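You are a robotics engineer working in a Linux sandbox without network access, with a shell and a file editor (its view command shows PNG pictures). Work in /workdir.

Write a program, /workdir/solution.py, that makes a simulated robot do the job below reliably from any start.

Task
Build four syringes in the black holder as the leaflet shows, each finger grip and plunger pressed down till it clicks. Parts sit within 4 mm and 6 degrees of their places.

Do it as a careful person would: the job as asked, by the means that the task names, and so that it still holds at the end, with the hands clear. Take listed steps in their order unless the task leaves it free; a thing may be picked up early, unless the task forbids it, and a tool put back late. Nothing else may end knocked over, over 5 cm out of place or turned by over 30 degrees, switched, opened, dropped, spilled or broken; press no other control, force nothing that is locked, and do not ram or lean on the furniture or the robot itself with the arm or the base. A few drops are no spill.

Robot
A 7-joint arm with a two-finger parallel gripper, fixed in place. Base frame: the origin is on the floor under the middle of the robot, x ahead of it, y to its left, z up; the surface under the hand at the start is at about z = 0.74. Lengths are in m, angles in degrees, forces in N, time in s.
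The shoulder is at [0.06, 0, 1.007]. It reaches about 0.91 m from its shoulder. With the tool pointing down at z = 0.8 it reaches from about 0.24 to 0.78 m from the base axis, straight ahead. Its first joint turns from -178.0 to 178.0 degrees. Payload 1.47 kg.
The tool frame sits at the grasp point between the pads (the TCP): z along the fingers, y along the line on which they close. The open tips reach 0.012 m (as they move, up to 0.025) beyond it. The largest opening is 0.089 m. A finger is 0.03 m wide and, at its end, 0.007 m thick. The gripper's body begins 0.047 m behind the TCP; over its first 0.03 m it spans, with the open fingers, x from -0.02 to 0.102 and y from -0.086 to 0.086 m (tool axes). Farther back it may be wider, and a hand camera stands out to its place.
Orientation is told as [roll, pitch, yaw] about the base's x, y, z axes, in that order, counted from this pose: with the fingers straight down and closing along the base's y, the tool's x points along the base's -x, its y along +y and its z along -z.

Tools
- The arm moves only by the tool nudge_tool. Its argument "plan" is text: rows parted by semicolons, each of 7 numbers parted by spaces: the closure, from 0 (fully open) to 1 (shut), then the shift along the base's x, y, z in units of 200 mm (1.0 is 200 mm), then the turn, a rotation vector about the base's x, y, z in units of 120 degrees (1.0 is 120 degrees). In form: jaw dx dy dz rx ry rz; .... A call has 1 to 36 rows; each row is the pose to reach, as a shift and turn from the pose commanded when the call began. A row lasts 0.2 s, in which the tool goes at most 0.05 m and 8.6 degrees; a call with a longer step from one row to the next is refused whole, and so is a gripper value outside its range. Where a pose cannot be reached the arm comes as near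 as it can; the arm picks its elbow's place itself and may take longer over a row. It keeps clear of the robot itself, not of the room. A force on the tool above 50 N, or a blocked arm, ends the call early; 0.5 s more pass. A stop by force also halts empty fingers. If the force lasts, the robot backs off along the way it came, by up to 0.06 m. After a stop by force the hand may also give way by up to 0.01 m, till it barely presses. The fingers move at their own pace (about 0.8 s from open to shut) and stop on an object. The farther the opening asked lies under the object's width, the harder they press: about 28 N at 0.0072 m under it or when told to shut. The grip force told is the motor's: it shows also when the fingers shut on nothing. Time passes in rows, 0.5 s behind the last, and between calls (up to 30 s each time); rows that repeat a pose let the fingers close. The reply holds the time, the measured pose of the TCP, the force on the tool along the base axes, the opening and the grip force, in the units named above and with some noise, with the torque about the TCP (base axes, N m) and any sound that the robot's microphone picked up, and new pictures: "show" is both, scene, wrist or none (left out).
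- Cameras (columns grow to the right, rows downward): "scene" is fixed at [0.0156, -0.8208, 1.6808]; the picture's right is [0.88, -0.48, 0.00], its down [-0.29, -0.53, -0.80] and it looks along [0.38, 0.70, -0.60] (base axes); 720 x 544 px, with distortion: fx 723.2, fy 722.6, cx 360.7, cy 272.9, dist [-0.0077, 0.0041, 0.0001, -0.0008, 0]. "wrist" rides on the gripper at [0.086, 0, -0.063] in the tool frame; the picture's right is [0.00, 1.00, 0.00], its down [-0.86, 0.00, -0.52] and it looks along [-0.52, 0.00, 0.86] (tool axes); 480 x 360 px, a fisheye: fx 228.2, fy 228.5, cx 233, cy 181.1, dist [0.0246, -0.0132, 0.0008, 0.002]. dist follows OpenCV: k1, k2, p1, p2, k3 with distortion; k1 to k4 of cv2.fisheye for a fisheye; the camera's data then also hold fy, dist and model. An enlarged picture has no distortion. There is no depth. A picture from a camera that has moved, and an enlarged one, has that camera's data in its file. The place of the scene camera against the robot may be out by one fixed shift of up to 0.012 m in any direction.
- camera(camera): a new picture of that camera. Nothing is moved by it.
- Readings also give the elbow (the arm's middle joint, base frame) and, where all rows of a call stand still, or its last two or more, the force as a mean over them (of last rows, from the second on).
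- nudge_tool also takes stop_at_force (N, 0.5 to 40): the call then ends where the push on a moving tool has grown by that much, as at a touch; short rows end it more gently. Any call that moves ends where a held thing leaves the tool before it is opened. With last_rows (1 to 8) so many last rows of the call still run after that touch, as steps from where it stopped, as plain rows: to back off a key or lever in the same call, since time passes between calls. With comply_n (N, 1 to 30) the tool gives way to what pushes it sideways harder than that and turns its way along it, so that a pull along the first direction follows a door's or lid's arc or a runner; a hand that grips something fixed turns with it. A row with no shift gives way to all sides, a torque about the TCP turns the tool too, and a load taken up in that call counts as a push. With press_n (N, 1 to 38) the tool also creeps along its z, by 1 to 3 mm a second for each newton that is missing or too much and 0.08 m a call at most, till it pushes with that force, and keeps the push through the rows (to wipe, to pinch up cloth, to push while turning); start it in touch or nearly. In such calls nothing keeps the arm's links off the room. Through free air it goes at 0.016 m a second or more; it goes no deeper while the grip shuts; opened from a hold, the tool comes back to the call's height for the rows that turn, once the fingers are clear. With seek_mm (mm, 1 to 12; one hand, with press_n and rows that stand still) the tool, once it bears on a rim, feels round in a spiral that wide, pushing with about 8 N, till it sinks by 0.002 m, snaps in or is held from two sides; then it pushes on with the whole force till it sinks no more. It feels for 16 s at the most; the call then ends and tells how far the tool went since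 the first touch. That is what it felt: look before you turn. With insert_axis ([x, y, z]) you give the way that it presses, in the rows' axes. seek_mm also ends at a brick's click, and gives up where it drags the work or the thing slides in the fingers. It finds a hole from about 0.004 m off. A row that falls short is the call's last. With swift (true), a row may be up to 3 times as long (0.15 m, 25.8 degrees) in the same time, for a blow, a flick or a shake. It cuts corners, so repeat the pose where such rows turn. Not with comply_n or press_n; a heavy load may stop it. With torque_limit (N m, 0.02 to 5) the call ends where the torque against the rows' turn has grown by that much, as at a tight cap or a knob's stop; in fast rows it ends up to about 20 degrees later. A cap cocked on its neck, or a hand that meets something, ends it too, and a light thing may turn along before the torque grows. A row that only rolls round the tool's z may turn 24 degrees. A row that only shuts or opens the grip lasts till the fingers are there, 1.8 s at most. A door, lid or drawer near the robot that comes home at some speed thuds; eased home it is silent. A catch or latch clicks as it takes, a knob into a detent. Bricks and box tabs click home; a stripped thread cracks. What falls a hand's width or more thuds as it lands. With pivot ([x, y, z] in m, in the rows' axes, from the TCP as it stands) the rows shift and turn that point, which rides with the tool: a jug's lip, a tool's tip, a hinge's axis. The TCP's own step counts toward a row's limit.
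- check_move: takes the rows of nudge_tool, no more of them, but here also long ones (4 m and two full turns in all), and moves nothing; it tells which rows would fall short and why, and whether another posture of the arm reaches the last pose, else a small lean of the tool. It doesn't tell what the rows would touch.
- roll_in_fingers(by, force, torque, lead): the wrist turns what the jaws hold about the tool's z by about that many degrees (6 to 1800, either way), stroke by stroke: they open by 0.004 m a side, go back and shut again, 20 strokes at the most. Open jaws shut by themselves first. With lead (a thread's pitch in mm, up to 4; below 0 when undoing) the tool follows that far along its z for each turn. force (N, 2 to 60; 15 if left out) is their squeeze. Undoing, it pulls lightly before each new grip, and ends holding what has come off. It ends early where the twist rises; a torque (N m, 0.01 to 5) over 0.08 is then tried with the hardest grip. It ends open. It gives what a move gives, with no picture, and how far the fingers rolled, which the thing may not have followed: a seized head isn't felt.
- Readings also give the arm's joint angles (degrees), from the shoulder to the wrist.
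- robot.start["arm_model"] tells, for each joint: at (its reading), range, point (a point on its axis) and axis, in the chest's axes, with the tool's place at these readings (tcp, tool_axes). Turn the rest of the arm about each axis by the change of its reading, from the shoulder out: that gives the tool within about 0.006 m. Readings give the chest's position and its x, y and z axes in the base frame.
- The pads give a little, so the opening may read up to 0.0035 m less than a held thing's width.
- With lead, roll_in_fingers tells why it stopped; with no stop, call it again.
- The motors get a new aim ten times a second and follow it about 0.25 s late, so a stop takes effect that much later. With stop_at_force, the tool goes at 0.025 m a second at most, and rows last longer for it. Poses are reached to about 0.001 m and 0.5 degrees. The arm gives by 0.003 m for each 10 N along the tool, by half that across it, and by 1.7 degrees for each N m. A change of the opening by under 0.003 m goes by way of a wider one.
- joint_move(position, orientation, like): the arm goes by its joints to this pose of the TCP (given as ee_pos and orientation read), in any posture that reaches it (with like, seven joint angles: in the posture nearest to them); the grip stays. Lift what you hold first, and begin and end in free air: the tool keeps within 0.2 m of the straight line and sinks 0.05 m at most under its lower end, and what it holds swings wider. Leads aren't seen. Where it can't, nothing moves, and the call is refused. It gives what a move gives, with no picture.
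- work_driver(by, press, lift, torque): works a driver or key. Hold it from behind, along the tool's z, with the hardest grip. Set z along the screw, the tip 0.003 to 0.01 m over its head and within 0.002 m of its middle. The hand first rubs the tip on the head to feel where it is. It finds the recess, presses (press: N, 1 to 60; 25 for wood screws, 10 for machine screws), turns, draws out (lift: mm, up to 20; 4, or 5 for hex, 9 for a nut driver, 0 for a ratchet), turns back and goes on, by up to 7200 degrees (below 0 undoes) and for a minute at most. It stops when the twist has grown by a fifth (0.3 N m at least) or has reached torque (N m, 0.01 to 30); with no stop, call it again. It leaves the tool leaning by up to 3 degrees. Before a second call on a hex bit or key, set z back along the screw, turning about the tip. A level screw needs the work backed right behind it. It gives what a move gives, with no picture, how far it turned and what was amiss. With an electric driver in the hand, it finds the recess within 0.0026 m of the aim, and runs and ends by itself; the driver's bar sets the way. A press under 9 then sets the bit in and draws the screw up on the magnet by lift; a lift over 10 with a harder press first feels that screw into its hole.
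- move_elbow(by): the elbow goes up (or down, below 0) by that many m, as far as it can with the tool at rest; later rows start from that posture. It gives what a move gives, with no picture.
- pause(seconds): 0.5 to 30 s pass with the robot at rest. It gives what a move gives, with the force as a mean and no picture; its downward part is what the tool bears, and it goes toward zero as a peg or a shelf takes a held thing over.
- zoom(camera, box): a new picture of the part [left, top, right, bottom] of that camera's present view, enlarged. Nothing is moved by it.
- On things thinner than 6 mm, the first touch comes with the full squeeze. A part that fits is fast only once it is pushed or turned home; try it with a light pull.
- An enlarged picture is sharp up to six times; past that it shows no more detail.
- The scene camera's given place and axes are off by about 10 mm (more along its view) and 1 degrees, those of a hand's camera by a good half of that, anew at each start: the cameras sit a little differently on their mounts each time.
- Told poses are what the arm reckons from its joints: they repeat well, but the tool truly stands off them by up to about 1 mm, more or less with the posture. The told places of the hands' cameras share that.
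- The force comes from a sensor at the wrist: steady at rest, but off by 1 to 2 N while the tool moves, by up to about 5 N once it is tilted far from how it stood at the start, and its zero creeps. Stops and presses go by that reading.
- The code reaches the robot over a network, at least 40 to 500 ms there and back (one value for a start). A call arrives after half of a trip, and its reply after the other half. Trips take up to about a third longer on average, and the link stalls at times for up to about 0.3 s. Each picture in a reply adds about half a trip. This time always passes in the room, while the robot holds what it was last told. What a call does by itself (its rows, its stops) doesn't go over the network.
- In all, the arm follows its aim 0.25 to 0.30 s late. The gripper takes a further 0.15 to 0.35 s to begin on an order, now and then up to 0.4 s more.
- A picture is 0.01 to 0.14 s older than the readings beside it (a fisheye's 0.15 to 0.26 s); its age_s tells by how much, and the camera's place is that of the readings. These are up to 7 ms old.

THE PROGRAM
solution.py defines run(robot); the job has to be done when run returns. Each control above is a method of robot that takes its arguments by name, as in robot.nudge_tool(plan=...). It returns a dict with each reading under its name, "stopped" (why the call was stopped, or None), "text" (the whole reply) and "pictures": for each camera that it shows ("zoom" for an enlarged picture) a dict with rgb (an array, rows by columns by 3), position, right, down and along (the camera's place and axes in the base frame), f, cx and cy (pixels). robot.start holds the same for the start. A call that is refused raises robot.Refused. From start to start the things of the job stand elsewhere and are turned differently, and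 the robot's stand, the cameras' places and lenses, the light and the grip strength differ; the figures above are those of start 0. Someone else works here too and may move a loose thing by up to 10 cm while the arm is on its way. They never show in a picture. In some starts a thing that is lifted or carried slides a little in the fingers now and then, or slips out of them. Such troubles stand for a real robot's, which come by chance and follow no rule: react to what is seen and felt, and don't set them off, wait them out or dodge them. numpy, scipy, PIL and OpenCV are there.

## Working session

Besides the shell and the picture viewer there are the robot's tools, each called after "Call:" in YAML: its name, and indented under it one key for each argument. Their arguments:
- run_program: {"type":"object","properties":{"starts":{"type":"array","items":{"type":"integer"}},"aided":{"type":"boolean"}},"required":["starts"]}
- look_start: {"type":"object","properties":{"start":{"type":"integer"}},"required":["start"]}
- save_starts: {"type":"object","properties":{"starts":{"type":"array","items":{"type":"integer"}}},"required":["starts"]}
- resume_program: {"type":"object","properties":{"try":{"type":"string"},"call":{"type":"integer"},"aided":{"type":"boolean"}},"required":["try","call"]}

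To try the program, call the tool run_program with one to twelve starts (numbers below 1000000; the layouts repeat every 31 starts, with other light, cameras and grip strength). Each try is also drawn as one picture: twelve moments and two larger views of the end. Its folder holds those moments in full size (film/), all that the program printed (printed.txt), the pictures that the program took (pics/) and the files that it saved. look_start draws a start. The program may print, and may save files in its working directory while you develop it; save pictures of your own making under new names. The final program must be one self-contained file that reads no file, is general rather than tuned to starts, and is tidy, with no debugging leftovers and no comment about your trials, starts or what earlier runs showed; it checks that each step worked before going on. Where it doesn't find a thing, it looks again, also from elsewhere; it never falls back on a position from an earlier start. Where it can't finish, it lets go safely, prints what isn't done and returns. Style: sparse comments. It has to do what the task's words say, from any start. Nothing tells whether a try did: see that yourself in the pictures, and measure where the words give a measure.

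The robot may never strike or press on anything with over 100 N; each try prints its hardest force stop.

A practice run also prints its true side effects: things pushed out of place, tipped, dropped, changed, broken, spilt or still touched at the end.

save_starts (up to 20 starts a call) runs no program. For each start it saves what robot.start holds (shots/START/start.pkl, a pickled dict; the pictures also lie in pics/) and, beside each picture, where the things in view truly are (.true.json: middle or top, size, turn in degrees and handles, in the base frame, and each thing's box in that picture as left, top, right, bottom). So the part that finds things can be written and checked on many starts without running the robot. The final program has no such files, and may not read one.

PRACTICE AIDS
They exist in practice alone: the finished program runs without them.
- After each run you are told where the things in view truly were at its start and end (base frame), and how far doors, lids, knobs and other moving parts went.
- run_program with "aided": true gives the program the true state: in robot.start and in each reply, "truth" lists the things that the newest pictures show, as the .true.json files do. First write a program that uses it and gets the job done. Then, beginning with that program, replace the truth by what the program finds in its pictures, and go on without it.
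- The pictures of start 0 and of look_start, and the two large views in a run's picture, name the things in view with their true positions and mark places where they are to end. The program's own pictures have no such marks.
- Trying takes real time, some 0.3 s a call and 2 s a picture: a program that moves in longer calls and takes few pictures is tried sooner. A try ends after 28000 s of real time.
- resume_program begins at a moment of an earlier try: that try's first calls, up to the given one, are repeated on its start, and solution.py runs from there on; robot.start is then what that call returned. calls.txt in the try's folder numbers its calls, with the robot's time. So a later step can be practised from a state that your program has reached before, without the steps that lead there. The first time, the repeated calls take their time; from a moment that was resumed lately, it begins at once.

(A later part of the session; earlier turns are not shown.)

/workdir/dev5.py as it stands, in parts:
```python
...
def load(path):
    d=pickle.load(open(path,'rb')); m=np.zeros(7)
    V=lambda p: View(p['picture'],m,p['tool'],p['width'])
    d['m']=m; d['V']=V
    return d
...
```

```bash
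cd /workdir && cat src/d_arm.py src/e_move.py
```

```text
# ---------------------------------------------------------------- the arm

def upright(yaw, tilt=0.0):
    """Tool axes: fingers down, the camera looking towards `yaw`; tilt raises the camera's side."""
    return turn(yaw * Z) @ turn(tilt * Y) @ DOWN


def lean_and_yaw(axes):
    lean = axes_along(-axes[:, 2])
    return turn_of(lean), heading((lean.T @ axes @ DOWN)[:, 0])


class Kinematics:
    def __init__(self, start):
        model, chest = start["arm_model"], frame(start["chest position"], np.transpose(start["chest axes"]))
        self.rest, self.limits = np.radians(model["at"]), np.radians(model["range"])
        self.points, self.axes = apply(chest, model["point"]), unit(model["axis"]) @ chest[:3, :3].T
        self.tool = chest @ frame(model["tcp"], Rotation.from_matrix(np.transpose(model["tool_axes"])).as_matrix())
        self.shoulder = self.points[1]

    def forward(self, joints):
        links, chain = frame(self.points, turn(self.axes * (joints - self.rest)[:, None])) @ frame(-self.points), [frame()]
        for link in links:
            chain.append(chain[-1] @ link)
        before = np.array(chain[:-1])
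        axes = (before[:, :3, :3] @ self.axes[..., None])[..., 0]
        points = (before[:, :3, :3] @ self.points[..., None])[..., 0] + before[:, :3, 3]
        return chain[-1] @ self.tool, points, axes

    def bearing(self, pose):
        return heading(pose[:3, 3] - self.shoulder)

    def roll(self, pose):
        """About what the last joint reads at this pose, up to whole turns."""
        return wrap(self.bearing(pose) - lean_and_yaw(pose[:3, :3])[1] - np.pi)

    def solve(self, pose, joints=None):
        """Joint angles for a pose with the elbow up, or None."""
        if joints is None:
            joints = np.array([self.bearing(pose), 0.3, 0, 1.5, 0, 1.2, np.clip(self.roll(pose), -2.8, 2.8)])
        low, high = self.limits[:, 0] + 0.12, self.limits[:, 1] - 0.12
        low[3] = 0.45
        for _ in range(40):
            tool, points, axes = self.forward(joints)
            error = np.append(pose[:3, 3] - tool[:3, 3], 0.3 * turn_of(pose[:3, :3] @ tool[:3, :3].T))
            if np.abs(error).max() < 5e-4:
                return joints
            slopes = np.vstack([np.cross(axes, tool[:3, 3] - points).T, 0.3 * axes.T])
            for _ in range(2):
                step = slopes.T @ np.linalg.solve(slopes @ slopes.T + 1e-4 * np.eye(6), error)
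                slopes = slopes * ~(((joints <= low) & (step < 0)) | ((joints >= high) & (step > 0)))
            joints = np.clip(joints + step * min(1, 0.4 / np.abs(step).max(initial=1e-9)), low, high)
        return None


class Arm:
    def __init__(self, robot):
        self.robot, self.kinematics = robot, Kinematics(robot.start)
        self.reading, self.lens = robot.start, robot.start["pictures"]["wrist"]
        self.aim, self.opening = self.pose, min(robot.start["width"], MAX_OPEN)
        self.mount = np.zeros(7)
        self.lens_pose = np.linalg.inv(self.pose) @ frame(self.lens["position"], self.view(self.lens).told_axes)
        self.sounds = []

    @property
    def pose(self):
        turned = Rotation.from_euler("xyz", self.reading["orientation"], degrees=True).as_matrix()
        return frame(self.reading["ee_pos"], turned @ DOWN)

    @property
    def joints(self):
        return np.radians(self.reading["joint angles"])

    @property
    def width(self):
        return self.reading["width"]

    @property
    def force(self):
        return np.array(self.reading.get("mean force", self.reading["wrist_force"]))

    def note(self, reply):
        self.reading = reply
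        if reply.get("heard"):
            self.sounds.append(str(reply["heard"]))

    def plan(self, poses):
        rows = np.column_stack([np.full(len(poses), np.clip(1 - self.opening / MAX_OPEN, 0, 1)),
                                (poses[:, :3, 3] - self.aim[:3, 3]) / 0.2,
                                np.degrees(turn_of(poses[:, :3, :3] @ self.aim[:3, :3].T)) / 120])
        return ";".join(" ".join(f"{value:.5f}" for value in row) for row in rows)

    def follow(self, corners, step=0.04, **options):
        """Moves through the poses; gives the reason if it was stopped on the way."""
        poses = between([self.aim, *corners, corners[-1]], step)[1:]
        while len(poses):
            swing = np.linalg.norm(turn_of(poses[:36, :3, :3] @ self.aim[:3, :3].T), axis=1)
            count = np.argmax(np.append(swing > 2.9, True))
            rows, poses = poses[:count], poses[count:]
            self.note(self.robot.nudge_tool(plan=self.plan(rows), **options))
            off = np.linalg.norm(self.pose[:3, 3] - rows[-1, :3, 3])
            if self.reading["stopped"] or (off > 0.004 and np.linalg.norm(self.force) < 3):
                self.aim = self.pose
                return self.reading["stopped"] or "fell short"
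            self.aim = rows[-1]
        return None

    def set_opening(self, width):
        if abs(width - self.opening) > 1e-4:
            self.opening = width
            self.note(self.robot.nudge_tool(plan=self.plan(np.array([self.aim] * 3))))

    def rest(self):
        self.note(self.robot.pause(seconds=0.5))

    def swing_to(self, pose, joints):
        angles = Rotation.from_matrix(pose[:3, :3] @ DOWN).as_euler("xyz", degrees=True)
        try:
            self.note(self.robot.joint_move(position=pose[:3, 3].tolist(), orientation=angles.tolist(),
                                            like=np.degrees(joints).tolist()))
        except self.robot.Refused:
            return False
        arrived = not self.reading["stopped"] and np.linalg.norm(self.pose[:3, 3] - pose[:3, 3]) < 0.004
        self.aim = pose if arrived else self.pose
        return arrived

    def view(self, picture):
        return View(picture, self.mount, self.pose, self.width)

    def picture(self):
        return self.view(self.robot.camera(camera="wrist")["pictures"]["wrist"])

    def blank(self):
        """The present view without taking a picture, to aim an enlarged one."""
        pose = self.pose @ self.lens_pose
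        return self.view(dict(self.lens, position=pose[:3, 3], right=pose[:3, 0], down=pose[:3, 1], along=pose[:3, 2]))

    def enlarge(self, middle, half):
        size = np.array(self.lens["rgb"].shape[1::-1])
        half = min(half, size[1] / 2)
        middle = np.clip(middle, half, size - half)
        box = np.round([*(middle - half), *(middle + half)]).astype(int).tolist()
        return self.view(self.robot.zoom(camera="wrist", box=box)["pictures"]["zoom"])

    def close_up(self, points, border=0.008):
        view = self.blank()
        pixels = view.project(points)
        extra = border * view.focal[0] / np.linalg.norm(points.mean(0) - view.eye)
        return self.enlarge((pixels.min(0) + pixels.max(0)) / 2, max(40, np.ptp(pixels, axis=0).max() / 2 + extra))

    def panorama(self, points, tile=120):
        """The plain picture, and a sharp one of the part of it that holds the points."""
        whole = self.picture()
        pixels = whole.project(points)
        pixels = pixels[whole.sees(pixels)]
        if not len(pixels):
            return whole, whole
        low, span = pixels.min(0), np.ptp(pixels, axis=0) + 1
        counts = np.ceil(span / tile)
        low = low - (counts * tile - span) / 2
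        cells, shares = np.unique((pixels - low) // tile, axis=0, return_counts=True)
        cells = cells[shares >= min(shares.max(), 0.02 * len(pixels))]
        return whole, stitched(whole, [self.enlarge(low + (cell + 0.5) * tile, tile / 2 + 1) for cell in cells], 4)


# ---------------------------------------------------------------- getting about

def viewpoint(target, azimuth, slant, height, tilt=0.0):
    """The tool pose from which the camera sees a target `height` below it, `slant` off the vertical."""
    axes = upright(azimuth, tilt)
    eye = target + height * (Z - np.tan(slant) * turn(azimuth * Z) @ X)
    return frame(eye - axes @ LENS, axes)


def between(corners, spacing):
    """Poses along straight moves from corner to corner."""
    poses = [corners[0]]
    for start, goal in zip(corners, corners[1:]):
        twist = np.append(goal[:3, 3] - start[:3, 3], turn_of(goal[:3, :3] @ start[:3, :3].T))
        count = int(max(np.linalg.norm(twist[:3]) / spacing, np.linalg.norm(twist[3:]) / 0.14)) + 1
        poses += [twisted(start, twist * (i + 1) / count, np.zeros(3)) for i in range(count)]
    return np.array(poses)


class Mover(Arm):
    """Moves the hand up out of the parts, across above them and down again."""

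    def __init__(self, robot):
        super().__init__(robot)
        self.table = TABLE
        self.tall = []
        self.load = np.zeros((0, 3))

    def body(self):
        return np.vstack([hand_points(self.width, 0.016), self.load])

    def raised(self, pose, body, extra=0.0):
        return shifted(pose, max(0, self.table + CEILING + extra - apply(pose, body)[:, 2].min()) * Z)

    def drawn_in(self, pose, pull):
        out = (pose[:3, 3] - self.kinematics.shoulder) * (1, 1, 0)
        return shifted(pose, -unit(out) * np.clip(np.linalg.norm(out) - 0.33, 0, pull))

    def clear(self, poses, body):
        return not self.tall or room(self.tall, apply(poses, body).reshape(-1, 3)) > 0

    def possible(self, pose, body):
        return self.clear(pose, body) and self.kinematics.solve(pose) is not None

    def way_up(self, pose, body):
        """Corners that lead from a pose to above the parts, or None."""
        top = self.raised(pose, body)
        first = shifted(pose, min(0.02, top[2, 3] - pose[2, 3]) * Z)
        for pull in (0, 0.02, 0.04, 0.07, 0.11):
            if self.possible(self.drawn_in(top, pull), body):
                return [pose, first, self.drawn_in(top, pull)]
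        return None

    def crossing(self, ends, rolls, body):
        """Poses between two ends that keep the last joint off its limit."""
        shoulder, states = self.kinematics.shoulder, []
        for pose, near in zip(ends, rolls):
            states.append([np.linalg.norm((pose[:3, 3] - shoulder)[:2]), self.kinematics.bearing(pose), pose[2, 3],
                           near + wrap(self.kinematics.roll(pose) - near), *lean_and_yaw(pose[:3, :3])[0]])
        change = np.abs(np.diff(states, axis=0)[0])
        count = int(max(np.linalg.norm(change[:3] * (1, 0.7, 1)) / 0.04, (change[1] + change[3:].sum()) / 0.13)) + 2
        return [self.raised(frame((shoulder[0] + r * np.cos(bearing), shoulder[1] + r * np.sin(bearing), z),
                                  turn(lean) @ upright(bearing - roll - np.pi)), body)
                for r, bearing, z, roll, *lean in np.linspace(*states, count)]

    def cross(self, goal):
        """Rises and goes over to a pose above the parts; gives the reason if it was stopped."""
        body = self.body()
        up = self.way_up(self.aim, body) or [self.aim, self.raised(self.aim, body)]
        rolls = self.joints[6], self.kinematics.solve(goal)[6]
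        for pull, extra in ((0, 0), (0.04, 0.02), (0.1, 0.04), (0.2, 0.08), (0.3, 0.14)):
            across = self.crossing([self.drawn_in(self.raised(end, body, extra), pull) for end in (up[-1], goal)],
                                   rolls, body)
            if all(self.possible(pose, body) for pose in across[1:-1:2]):
                break
        return self.follow(up[1:] + across + [goal])

    def unwind(self):
        """Brings the arm to its plain posture, high above the table."""
        bearing = self.kinematics.bearing(self.pose)
        home = frame(self.kinematics.shoulder * (1, 1, 0) + 0.42 * turn(bearing * Z) @ X + (self.table + 0.33) * Z,
                     upright(bearing - np.clip(self.joints[6], -2.2, 2.2) - np.pi))
        self.cross(home)
        if self.pose[2, 3] > self.table + 0.28:
            self.swing_to(home, self.kinematics.solve(home))

    def travel(self, goal):
        down = self.way_up(goal, self.body())
        if down is None:
            raise Trouble("no way there")
        if self.cross(down[-1]) or np.abs(self.joints[[0, 2, 4]]).max() > 2.0:
            self.unwind()
            if self.cross(down[-1]):
                raise Trouble("stopped on the way")
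        if np.abs(down[-1] - goal).max() > 1e-4 and self.follow(down[-2::-1], step=0.02):
            raise Trouble("stopped on the way down")
```

```bash
cd /workdir && cat collect.py devtail.py data.py lib.py dev15.py par.sh
```

```text
def run(robot):
    arm = Mover(robot)
    data = dict(start=robot.start, cal=[], survey=[], close=[])
    def pack(v): return dict(picture=v.picture, tool=v.tool, width=v.width)
    truth = {}
    def note_truth():
        for l in robot.log:
            if isinstance(l[2], dict):
                for t in l[2].get('truth', []): truth[(t['name'], tuple(np.round(t['centre'], 2)))] = t
    holder = find_holder([arm.view(arm.lens)], arm.table)
    print('holder', holder[:3, 3].round(4), np.degrees(heading(holder[:3, 0])))
    holder, q = fit_outline([arm.view(arm.lens)], HOLDER_SHAPE, holder, np.array([0.02, 0.02, 1e-4, 1e-4, 1e-4, 0.1]), (0.02, 0.004, 0.004, 0.003))
    print('holder', holder[:3, 3].round(4), np.degrees(heading(holder[:3, 0])), q)
    arm.tall = [Solid(holder, (0.34, 0, 0.14), (0.17, 0.32, 0.14), 0.0)]
    plan = [(-135, 1, 35, 0.22, 0), (-90, 1, 45, 0.2, -20), (-45, 1, 10, 0.22, 15), (0, 1, 15, 0.22, 0), (45, -1, 25, 0.3, 0), (90, -1, 5, 0.24, 25), (135, -1, 35, 0.22, 0)]
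    if abs(arm.joints[2]) > 0.4: arm.unwind()
    sign = 1 if arm.joints[6] < 0 else -1
    views = []
    try:
        for roll, side, slant, height, tilt in plan:
            target = apply(holder, (0, sign * side * 0.1275, 0.04))
            az = heading(target - arm.kinematics.shoulder) - sign * np.radians(roll) - np.pi
            pose = arm.raised(viewpoint(target, az, np.radians(slant), height, np.radians(tilt)), arm.body())
            if not arm.possible(pose, arm.body()):
                print('skip', roll); continue
            arm.travel(pose); arm.rest()
            print('cal', roll, np.degrees(arm.joints).round(), (arm.pose - pose)[:3, 3].round(4))
            pts = apply(holder, np.vstack([HOLDER_SHAPE[k][0] for k in ((2, 3) if sign * side > 0 else (0, 1))]))
            views.append(arm.close_up(pts, 0.02)); data['cal'].append(pack(views[-1]))
        data['holder0'] = holder
        holder, q = fit_outline(views, HOLDER_SHAPE, holder, np.array([0.03, 0.03, 0.002, 0.002, 0.002, 0.1]), (0.03, 0.012, 0.003, 0.003, 0.0015, 0.001, 0.001), [0.006] * 3 + [0.01] * 3 + [0.01])
        print('holder', holder[:3, 3].round(4), np.degrees(heading(holder[:3, 0])), q, (arm.mount * 1000).round(2))
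        data['holder'] = holder; data['mount'] = arm.mount.copy()
        yaw = heading(holder[:3, 0])
        region = apply(holder, [(x, y, z) for x in np.arange(-0.2, 0.26, 0.03) for y in np.arange(-0.2, 0.54, 0.03) for z in (0, 0.1)])
        stations = [((-0.15, -0.02), -70, False), ((-0.1, 0.42), -50, True), ((-0.05, -0.1), 72, True), ((-0.15, 0.16), 65, False)]
        if arm.joints[6] > 0: stations = stations[::-1]
        for (x, y), az, sharp in stations:
            for pull in (0, 0.04, 0.08, 0.12, 0.16, 0.2):
                pose = arm.drawn_in(viewpoint(apply(holder, (x, y, 0)), yaw + np.radians(az), 0, 0.38), pull)
                if arm.possible(pose, arm.body()): break
            else:
                print('skip station', x, y); continue
            print('pull', pull)
            arm.travel(pose); arm.rest()
            print('station', x, y, np.degrees(arm.joints).round())
            if sharp:
                whole, fine = arm.panorama(region, 120)
                fine.picture['rgb'] = fine.picture['rgb'].round().astype(np.uint8)
                data['survey'].append((pack(whole), pack(fine)))
            else:
                data['survey'].append((pack(arm.picture()), None))
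        note_truth()
        things = list(truth.values()); data['truth'] = things
        todo = [t for t in things if t['name'] == 'glass barrel'] + [t for t in things if t['name'] == 'finger grip'][:1] + [t for t in things if t['name'] == 'plunger'][:1]
        for t in todo:
            target = np.array(t['centre']); n = 0
            rolls = (-150, -85, 85, 150, 0, -120, 120) if arm.joints[6] < 0 else (150, 85, -85, -150, 0, 120, -120)
            for roll in rolls:
                az = heading(target - arm.kinematics.shoulder) - np.radians(roll) - np.pi
                for slant in (38, 48, 56):
                    pose = arm.raised(viewpoint(target, az, np.radians(slant), 0.2), arm.body())
                    if arm.possible(pose, arm.body()): break
                else: continue
                arm.travel(pose); arm.rest()
                pts = target + np.vstack([np.eye(3), -np.eye(3)]) * (0.06 if t['name'] != 'finger grip' else 0.03)
                data['close'].append((t, pack(arm.close_up(pts))))
                n += 1
                if n == 2: break
            print(t['name'], t['centre'], n, np.degrees(arm.joints).round())
    finally:
        _pickle.dump(data, open('data.pkl', 'wb'))


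# ---- dev logging
import pickle as _pickle, time as _time
class _Rec:
    def __init__(s, robot):
        s._r = robot; s.start = robot.start; s.Refused = robot.Refused; s.log = [('start', {}, robot.start)]
    def __getattr__(s, name):
        def call(**kw):
            try: r = getattr(s._r, name)(**kw)
            except s.Refused as e:
                print('REFUSED', name, e); s.log.append((name, kw, 'refused: %s' % e)); raise
            s.log.append((name, kw, r))
            if r.get('stopped') or r.get('heard'): print('   [%d t=%s] %s: %s | heard %s' % (len(s.log) - 1, r.get('clock'), name, str(r.get('stopped'))[:150], r.get('heard')))
            return r
        return call
_run = run
def run(robot):
    rec = _Rec(robot); t = _time.time()
    try: _run(rec)
    finally:
        print('real', round(_time.time() - t), 'cpu', round(_time.process_time()), 'calls', len(rec.log), 'pics', sum(1 for l in rec.log if not isinstance(l[2], str) and l[2].get('pictures')))
        _pickle.dump(rec.log, open('log.pkl', 'wb'))
from dev6 import *
import os
PATHS={n:f'runs/007_start{n}/data.pkl' for n in (5,8,14)}
PATHS.update({n:f'runs/008_start{n}/data.pkl' for n in (0,4,6,7,9,10,11,12)})
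PATHS.update({n:f'runs/006_start{n}/data.pkl' for n in (2,13)})
PATHS={n:p for n,p in sorted(PATHS.items()) if os.path.exists(p)}
def get(n):
    d=load(PATHS[n])
    if n in (2,13): cal(d,False)
    else: d['m'][:]=d['mount']
    return d
def draw_barrel(im,v,P,col,label=None,k=1):
    for a in v.project(arcs(P[None],v.eye,RINGS[::2],BARREL_R,np.linspace(-90,90,9)))[0]: cv2.polylines(im,[(a*k).round().astype(np.int32)],False,col,1,cv2.LINE_AA)
    a=v.project(arcs(P[None],v.eye,0.107,0.016,np.arange(0,361,20)))[0,0]; cv2.polylines(im,[(a*k).round().astype(np.int32)],False,col,1,cv2.LINE_AA)
    t=(v.project(P[:3,3])*k).round().astype(int); cv2.circle(im,tuple(t),3,col,1)
    if label: cv2.putText(im,label,tuple(t+5),0,.5,col,1,cv2.LINE_AA)
import glob, pickle, json, sys, time
for _f in sorted(glob.glob('/workdir/src/[a-e]_*.py')): exec(compile(open(_f).read(), _f, 'exec'))
from sheet import sheet
def rpose(r): return frame(r['ee_pos'], Rotation.from_euler('xyz', r['orientation'], degrees=True).as_matrix() @ DOWN)
def truth(n):
    d={}
    for c in ('scene','wrist'):
        for t in json.load(open(f'/workdir/shots/{n}/pics/000_{c}.true.json'))['things']: d[(t['name'],tuple(t['centre']))]=t
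    return list(d.values())
from data import *
L=pickle.load(open('runs/005_start0/log.pkl','rb'))
m=get(0)['m']
V=[];last=None
for i,l in enumerate(L):
    r=l[2] if len(l)>2 else l[1]
    if not isinstance(r,dict): continue
    if 'ee_pos' in r: last=r
    for k,p in r.get('pictures',{}).items():
        if k=='zoom' and np.linalg.norm(np.array(p['position'])-last['ee_pos'])<0.2:
            V.append((i,View(p,m,rpose(last),last['width']),r.get('truth')))
if __name__=='__main__':
    for i,v,t in V: print(i,v.tool[:3,3].round(4),v.width,round(v.focal[0]))
    sheet([cv2.resize(v.rgb,(320,320),interpolation=cv2.INTER_AREA) for i,v,t in V],6,'v/a.png',[i for i,v,t in V])
export OMP_NUM_THREADS=1 OPENBLAS_NUM_THREADS=1
python3 $1 0 2 4 5 6 7 > o1.txt 2>&1 &
python3 $1 8 9 10 11 13 14 > o2.txt 2>&1; wait; cat o1.txt o2.txt
```

```bash
cd /workdir && cat dev5.py dev6.py sheet.py dev11.py dev13.py dev14.py base.py; python3 -c "
import pickle
L=pickle.load(open('runs/005_start0/log.pkl','rb'))
print(type(L),len(L))
for l in L[:6]: print(type(l), list(l.keys()) if isinstance(l,dict) else len(l))
"; du -sh runs; df -h . | tail -1; free -m
```

```text
from lib import *
def load(path):
    d=pickle.load(open(path,'rb')); m=np.zeros(7)
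    V=lambda p: View(p['picture'],m,p['tool'],p['width'])
    d['m']=m; d['V']=V
    return d
def draw(view,shape,pose,reach=0.002,img=None):
    im=np.ascontiguousarray(view.rgb.astype(np.uint8)) if img is None else img
    own,normal,edge,found=trace(view,shape,pose,reach)
    for p in view.project(apply(pose,own)): cv2.circle(im,tuple(np.round(p).astype(int)),1,(0,255,0),-1)
    for p,f in zip(edge,found):
        if f: cv2.circle(im,tuple(np.round(p).astype(int)),1,(255,0,0),-1)
    return im
if __name__=='__main__':
    ims=[]
    for n in (2,13):
        d=load(f'runs/006_start{n}/data.pkl'); d['m'][:]=d['mount']
        for p in d['cal']: ims.append(draw(d['V'](p),HOLDER_SHAPE,d['holder']))
        ims.append(ims[-1]*0)
    sheet(ims,4,'v/a.png')
from dev5 import *
def cal(d,verbose=True):
    views=[d['V'](p) for p in d['cal']]; d['m'][:]=0
    t=time.time()
    h,q=fit_outline(views,HOLDER_SHAPE,d['holder0'],np.array([0.03, 0.03, 0.002, 0.002, 0.002, 0.1]), (0.03,0.012,0.003,0.003,0.0015,0.001,0.001), [0.006] * 3 + [0.01] * 3 + [0.01])
    if verbose:
        print(h[:3,3].round(4),np.degrees(turn_of(h[:3,:3])).round(2),q,(d['m']*1000).round(2),time.time()-t)
        for v in views:
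            own,n,e,f=trace(v,HOLDER_SHAPE,h,0.001); P=apply(h,own); sz=np.linalg.norm(P-v.eye,axis=1)/v.focal[0]
            r=((v.project(P)-e)*n).sum(1)*sz*1000
            A=np.column_stack([n,np.ones(len(n))])[f]; c=np.linalg.lstsq(A,r[f],rcond=None)[0]
            print('   ',f.mean().round(2),np.abs(r[f]).mean().round(3),c.round(2))
    d['holder']=h
    return views,h
if __name__=='__main__':
    ims=[]
    for n in (2,13):
        d=load(f'runs/006_start{n}/data.pkl'); views,h=cal(d)
        ims+=[draw(v,HOLDER_SHAPE,h)[::2,::2] for v in views]
    sheet(ims,7,'v/a.png')
import sys, pickle, numpy as np, cv2
def sheet(ims, cols, name, labels=None):
    h=max(i.shape[0] for i in ims); w=max(i.shape[1] for i in ims)
    rows=(len(ims)+cols-1)//cols
    out=np.zeros((rows*h,cols*w,3),np.uint8)
    for k,i in enumerate(ims):
        r,c=divmod(k,cols); out[r*h:r*h+i.shape[0],c*w:c*w+i.shape[1]]=i
        if labels is not None: cv2.putText(out,str(labels[k]),(c*w+3,r*h+16),0,0.55,(255,255,0),1,cv2.LINE_AA)
    cv2.imwrite(name,out[:,:,::-1])
from data import *
import resource
ns=[int(a) for a in sys.argv[1:]] or list(PATHS)
for n in ns:
    d=get(n); H=np.linalg.inv(d['holder'])
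    def wanted(p):
        q=apply(H,p); return (np.abs(q[:,0])<0.32)&(q[:,1]>-0.3)&(q[:,1]<0.62)
    T=[t for t in d['truth'] if t['name']=='glass barrel']
    for k,(w,f) in enumerate(d['survey']):
        if f is None: continue
        v=d['V'](f); t0=time.time()
        F=find_barrels([v],0.74,wanted,count=150000)
        out=[];hit=set()
        for P,s in F[:8]:
            c=apply(P,MIDDLE); e=[np.linalg.norm(c-t['centre']) for t in T]; i=int(np.argmin(e))
            if e[i]<0.03: out.append('%.2f[%d %.0fmm %.0f]'%(s,i,e[i]*1000,np.degrees(np.arccos(P[2,2]))-T[i]['tilt'])); hit.add(i)
            else: out.append('%.2f(x)'%s)
        miss=[(i,t['tilt'],int(v.sees(v.project(np.array([t['centre']])))[0])) for i,t in enumerate(T) if i not in hit]
        print(n,k,'%.1fs'%(time.time()-t0),' '.join(out),'MISS' if miss else '',miss or '',flush=True)
print(resource.getrusage(0).ru_maxrss/1e3)
from data import *
def tpose(t): return frame([*t['centre'][:2],0.74],turn(np.radians(t['yaw'])*Z))
def box(im,v,P,lo,hi,col,k=1):
    c=np.array(list(itertools.product(*zip(lo,hi))))
    for a,b in itertools.combinations(c,2):
        if (a!=b).sum()==1: line(im,v,P,a,b,col,k)
def line(im,v,P,a,b,col,k=1):
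    cv2.polylines(im,[(v.project(apply(P,np.linspace(a,b,20)))*k).round().astype(np.int32)],False,col,1,cv2.LINE_AA)
if __name__=='__main__':
  for n in PATHS:
    d=get(n); H=np.linalg.inv(d['holder']); seen=set(); o=[]
    for t in d['truth']+truth(n):
        if t['name'] in ('leaflet','barrel stand','barrel case','plunger case','plunger stand') and t['name'] not in seen:
            seen.add(t['name']); Q=H@tpose(t); o.append('%s %.3f %.3f %.0f'%(t['name'],*Q[:2,3],np.degrees(heading(Q[:3,0]))))
    print(n,' | '.join(sorted(o)))
  d=get(9); ims=[]
  for k in (1,2):
    v=d['V'](d['survey'][k][1]); im=v.rgb.copy()
    for t in d['truth']+truth(9):
        P=tpose(t); s=np.array(t['size'])/2
        if t['name']=='leaflet':
            c=[(-.21,-.0965,0),(.21,-.0965,0),(.21,.04,.265),(-.21,.04,.265),(-.21,-.0965,0),(-.21,.0965,0),(-.21,.04,.265)]
            for a,b in zip(c,c[1:]): line(im,v,P,a,b,(255,0,0))
        elif 'stand' in t['name'] or 'case' in t['name']:
            box(im,v,P,(-s[0],-s[1],0),(s[0],s[1],2*s[2]),(0,255,0)); print(t)
    ims.append(cv2.resize(im,None,fx=.6,fy=.6,interpolation=cv2.INTER_AREA))
  sheet(ims,2,'v/a.png')
from dev13 import *
ns=[int(a) for a in sys.argv[1:]] or list(PATHS)
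for n in ns:
    d=get(n); H=np.linalg.inv(d['holder']); tr=d['truth']+truth(n)
    def wanted(p):
        q=apply(H,p); return (np.abs(q[:,0]-0.02)<0.4)&(q[:,1]>-0.55)&(q[:,1]<0.66)
    views=[d['V'](w) for w,f in d['survey']]
    def rep(name,F,off=np.zeros(3),dyaw=0,mod=180):
        T=[t for t in tr if name in t['name']]; o=[]
        for P,s in F[:6]:
            c=apply(P,off); e=[np.linalg.norm(c[:2]-t['centre'][:2]) for t in T]; i=int(np.argmin(e))
            o.append('%.2f[%.0fmm %.0f]'%(s,e[i]*1000,(np.degrees(heading(P[:3,0]))-T[i]['yaw']-dyaw+90)%180-90) if e[i]<0.04 else '%.2f(x %.2f %.2f)'%(s,*apply(H,c)[:2]))
        return name[:5]+' '+' '.join(o)
    t0=time.time()
    print(n,rep('leaflet',find_leaflet(views,d['holder']),0.0965*X,90),rep('barrel stand',find_stand(views,d['holder'])),rep('case',find_cases(views,d['holder']),dyaw=90))
    print('   ',rep('grip',find_grips(views,0.74,wanted)));print('   ',rep('plunger',find_plungers(views,0.74,wanted),MIDDLE),round(time.time()-t0,1))
import numpy as np, cv2, pickle, time
from scipy.spatial.transform import Rotation as Rot
R0=np.diag([-1.,1,-1])
def rot(r): return Rot.from_euler('xyz',r['orientation'],degrees=True).as_matrix()@R0
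def down(yaw,pitch=0): return Rot.from_euler('yz',[pitch,yaw],degrees=True).as_matrix()@R0
def project(pic,P):
    d=np.asarray(P,float)-pic['position']
    x,y,z=d@pic['right'],d@pic['down'],d@pic['along']
    k=pic.get('dist')
    if pic.get('model')=='fisheye':
        r=np.hypot(x,y)+1e-12; t=np.arctan2(r,z); t2=t*t
        s=t*(1+t2*(k[0]+t2*(k[1]+t2*(k[2]+t2*k[3]))))/r
        u,v=x*s,y*s
    else:
        u,v=x/z,y/z
        if k is not None:
            r2=u*u+v*v; g=1+r2*(k[0]+r2*(k[1]+r2*k[4]))
            u,v=u*g+2*k[2]*u*v+k[3]*(r2+2*u*u),v*g+k[2]*(r2+2*v*v)+2*k[3]*u*v
    return np.stack([pic['f']*u+pic['cx'],pic.get('fy',pic['f'])*v+pic['cy']],-1)
class A:
    def __init__(s,robot):
        s.robot=robot; s.r=robot.start; s.jaw=0.0 if s.r['width']>0.085 else 1.0; s.log=[]; s.full=s.r['pictures'].get('wrist')
    @property
    def p(s): return np.array(s.r['ee_pos'])
    @property
    def R(s): return rot(s.r)
    def say(s,tag):
        r=s.r; print(tag,'t',r['clock'],r['ee_pos'],r['orientation'],'F',r['wrist_force'],'T',r['torque'],'w',r['width'],r['grasp_force'],'q',r['joint angles'],'stop:',r['stopped'],{k:v for k,v in r.items() if k not in ('clock','ee_pos','orientation','wrist_force','torque','width','grasp_force','joint angles','stopped','text','pictures','elbow','chest position','chest axes','truth')})
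    def go(s,p=None,R=None,jaw=None,step=0.04,hold=1,**kw):
        if jaw is not None: s.jaw=jaw
        d=np.zeros(3) if p is None else np.array(p)-s.p
        w=np.zeros(3) if R is None else Rot.from_matrix(R@s.R.T).as_rotvec(degrees=True)
        n=int(max(1,np.ceil(np.linalg.norm(d)/step),np.ceil(np.linalg.norm(w)/8)))
        rows=[[s.jaw,*(d*min(i,n)/n/0.2),*(w*min(i,n)/n/120)] for i in range(1,n+1+hold)]
        s.r=s.robot.nudge_tool(plan=';'.join(' '.join('%.5f'%v for v in r) for r in rows),**kw)
        s.say('go %s'%(None if p is None else np.round(p,4)))
        return s.r
    def cam(s,c='wrist'):
        r=s.robot.camera(camera=c); p=r['pictures'][c]
        if c=='wrist': s.full=p
        s.log.append(dict(p,kind=c,ee=s.p,R=s.R,width=s.r['width'],truth=r.get('truth'))); return p
    def zoom(s,P,half,c='wrist'):
        pic=s.full if c=='wrist' else s.robot.start['pictures']['scene']
        u,v=project(pic,P)
        return s.box([u-half,v-half*.75,u+half,v+half*.75],c)
    def box(s,box,c='wrist'):
        r=s.robot.zoom(camera=c,box=[int(round(b)) for b in box]); p=r['pictures']['zoom']
        pass
        s.log.append(dict(p,kind=c+'zoom',ee=s.p,R=s.R,width=s.r['width'],box=box)); return p
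    def save(s): pickle.dump(s.log,open('log.pkl','wb'))
class Kin:
    def __init__(s,start):
        m=start['arm_model']; s.q0=np.radians(m['at']); s.lim=np.radians(m['range'])
        ax=np.array(start['chest axes']).T; o=np.array(start['chest position'])
        s.pt=np.array(m['point'])@ax.T+o; s.ax=np.array(m['axis'])@ax.T; s.ax/=np.linalg.norm(s.ax,axis=1)[:,None]
        s.tcp=ax@m['tcp']+o; s.R=ax@np.array(m['tool_axes']).T
    def fk(s,q):
        R=np.eye(3); t=np.zeros(3); P=[];Ax=[]
        for i in range(7):
            P.append(R@s.pt[i]+t); Ax.append(R@s.ax[i])
            Q=cv2.Rodrigues(s.ax[i]*(q[i]-s.q0[i]))[0]
            t=t+R@(s.pt[i]-Q@s.pt[i]); R=R@Q
        return R@s.tcp+t,R@s.R,np.array(P),np.array(Ax)
    def ik(s,p,R,q,n=60):
        q=np.array(q,float)
        for _ in range(n):
            t,M,P,Ax=s.fk(q)
            e=np.r_[p-t,0.3*cv2.Rodrigues(R@M.T)[0].ravel()]
            if np.abs(e).max()<1e-4: return q
            J=np.r_[np.cross(Ax,t-P).T,0.3*Ax.T]
            d=J.T@np.linalg.solve(J@J.T+1e-4*np.eye(6),e)
            q=np.clip(q+d*min(1,0.4/np.abs(d).max()),s.lim[:,0]+.05,s.lim[:,1]-.05)
def jm(a,p,R):
    k=Kin(a.robot.start); p=np.array(p,float)
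    az=np.degrees(np.arctan2(p[1],p[0]-.06)); yaw=np.degrees(np.arctan2(R[1,1],R[0,1]))-90
    q7=(az-yaw-180+180)%360-180
    q=k.ik(p,R,np.radians([az,0,0,110,0,70,np.clip(q7,-170,170)]))
    print('ik',None if q is None else np.degrees(q).round(1))
    try:
        a.r=a.robot.joint_move(position=list(map(float,p)),orientation=list(map(float,Rot.from_matrix(R@R0.T).as_euler('xyz',degrees=True))),**({} if q is None else dict(like=list(map(float,np.degrees(q))))))
    except a.robot.Refused as e: print('REFUSED',e)
    a.say('jm')
def settle(a,t=0.5):
    a.r=a.robot.pause(seconds=t); a.say('pause')
def lookpose(T,dist,yaw,tilt=0):
    R=down(yaw,tilt); C=np.array(T)-dist*(R@[-.52,0,.854]); return C-R@[.086,0,-.063],R
def J(w): return float(np.clip(1-w/0.089,0,1))
def rel(a,d,n=1,jaw=None,hold=0,tag='rel',**kw):
    if jaw is not None: a.jaw=jaw
    d=np.array(d,float)
    rows=[[a.jaw,*(d*min(i,n)/n/0.2),0,0,0] for i in range(1,n+1+hold)]
    a.r=a.robot.nudge_tool(plan=';'.join(' '.join('%.5f'%v for v in r) for r in rows),**kw); r=a.r
    print(tag,np.round(d*1000,1),r['clock'],r['ee_pos'],r['orientation'],'F',r['wrist_force'],'w',r['width'],r['grasp_force'],r['stopped'] or '',{k:v for k,v in r.items() if k not in ('clock','ee_pos','orientation','wrist_force','torque','width','grasp_force','joint angles','stopped','text','pictures','elbow','chest position','chest axes','truth',"joints allow a turn about the tool's z of")})
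def snap(a,T,half=70,scene=True):
    a.cam(); a.zoom(T,half)
    if scene: a.zoom(T,60,'scene')
    for t in a.log[-2-scene].get('truth') or []:
        if np.linalg.norm(np.array(t['centre'])-T)<.08: print('   truth',t)
<class 'list'> 51
<class 'dict'> ['position', 'right', 'down', 'along', 'f', 'cx', 'cy', 'fy', 'dist', 'model', 'age_s', 'rgb', 'kind', 'ee', 'R', 'width', 'truth']
<class 'dict'> ['position', 'right', 'down', 'along', 'f', 'cx', 'cy', 'age_s', 'rgb', 'kind', 'ee', 'R', 'width', 'box']
<class 'dict'> ['position', 'right', 'down', 'along', 'f', 'cx', 'cy', 'age_s', 'rgb', 'kind', 'ee', 'R', 'width', 'box']
<class 'dict'> ['position', 'right', 'down', 'along', 'f', 'cx', 'cy', 'fy', 'dist', 'model', 'age_s', 'rgb', 'kind', 'ee', 'R', 'width', 'truth']
<class 'dict'> ['position', 'right', 'down', 'along', 'f', 'cx', 'cy', 'age_s', 'rgb', 'kind', 'ee', 'R', 'width', 'box']
<class 'dict'> ['position', 'right', 'down', 'along', 'f', 'cx', 'cy', 'age_s', 'rgb', 'kind', 'ee', 'R', 'width', 'box']
1.2G	runs
/dev/vda        252G  2.6G   79G   4% /
               total        used        free      shared  buff/cache   available
Mem:            3984         378        3462          13         364        3606
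Swap:              0           0           0
```

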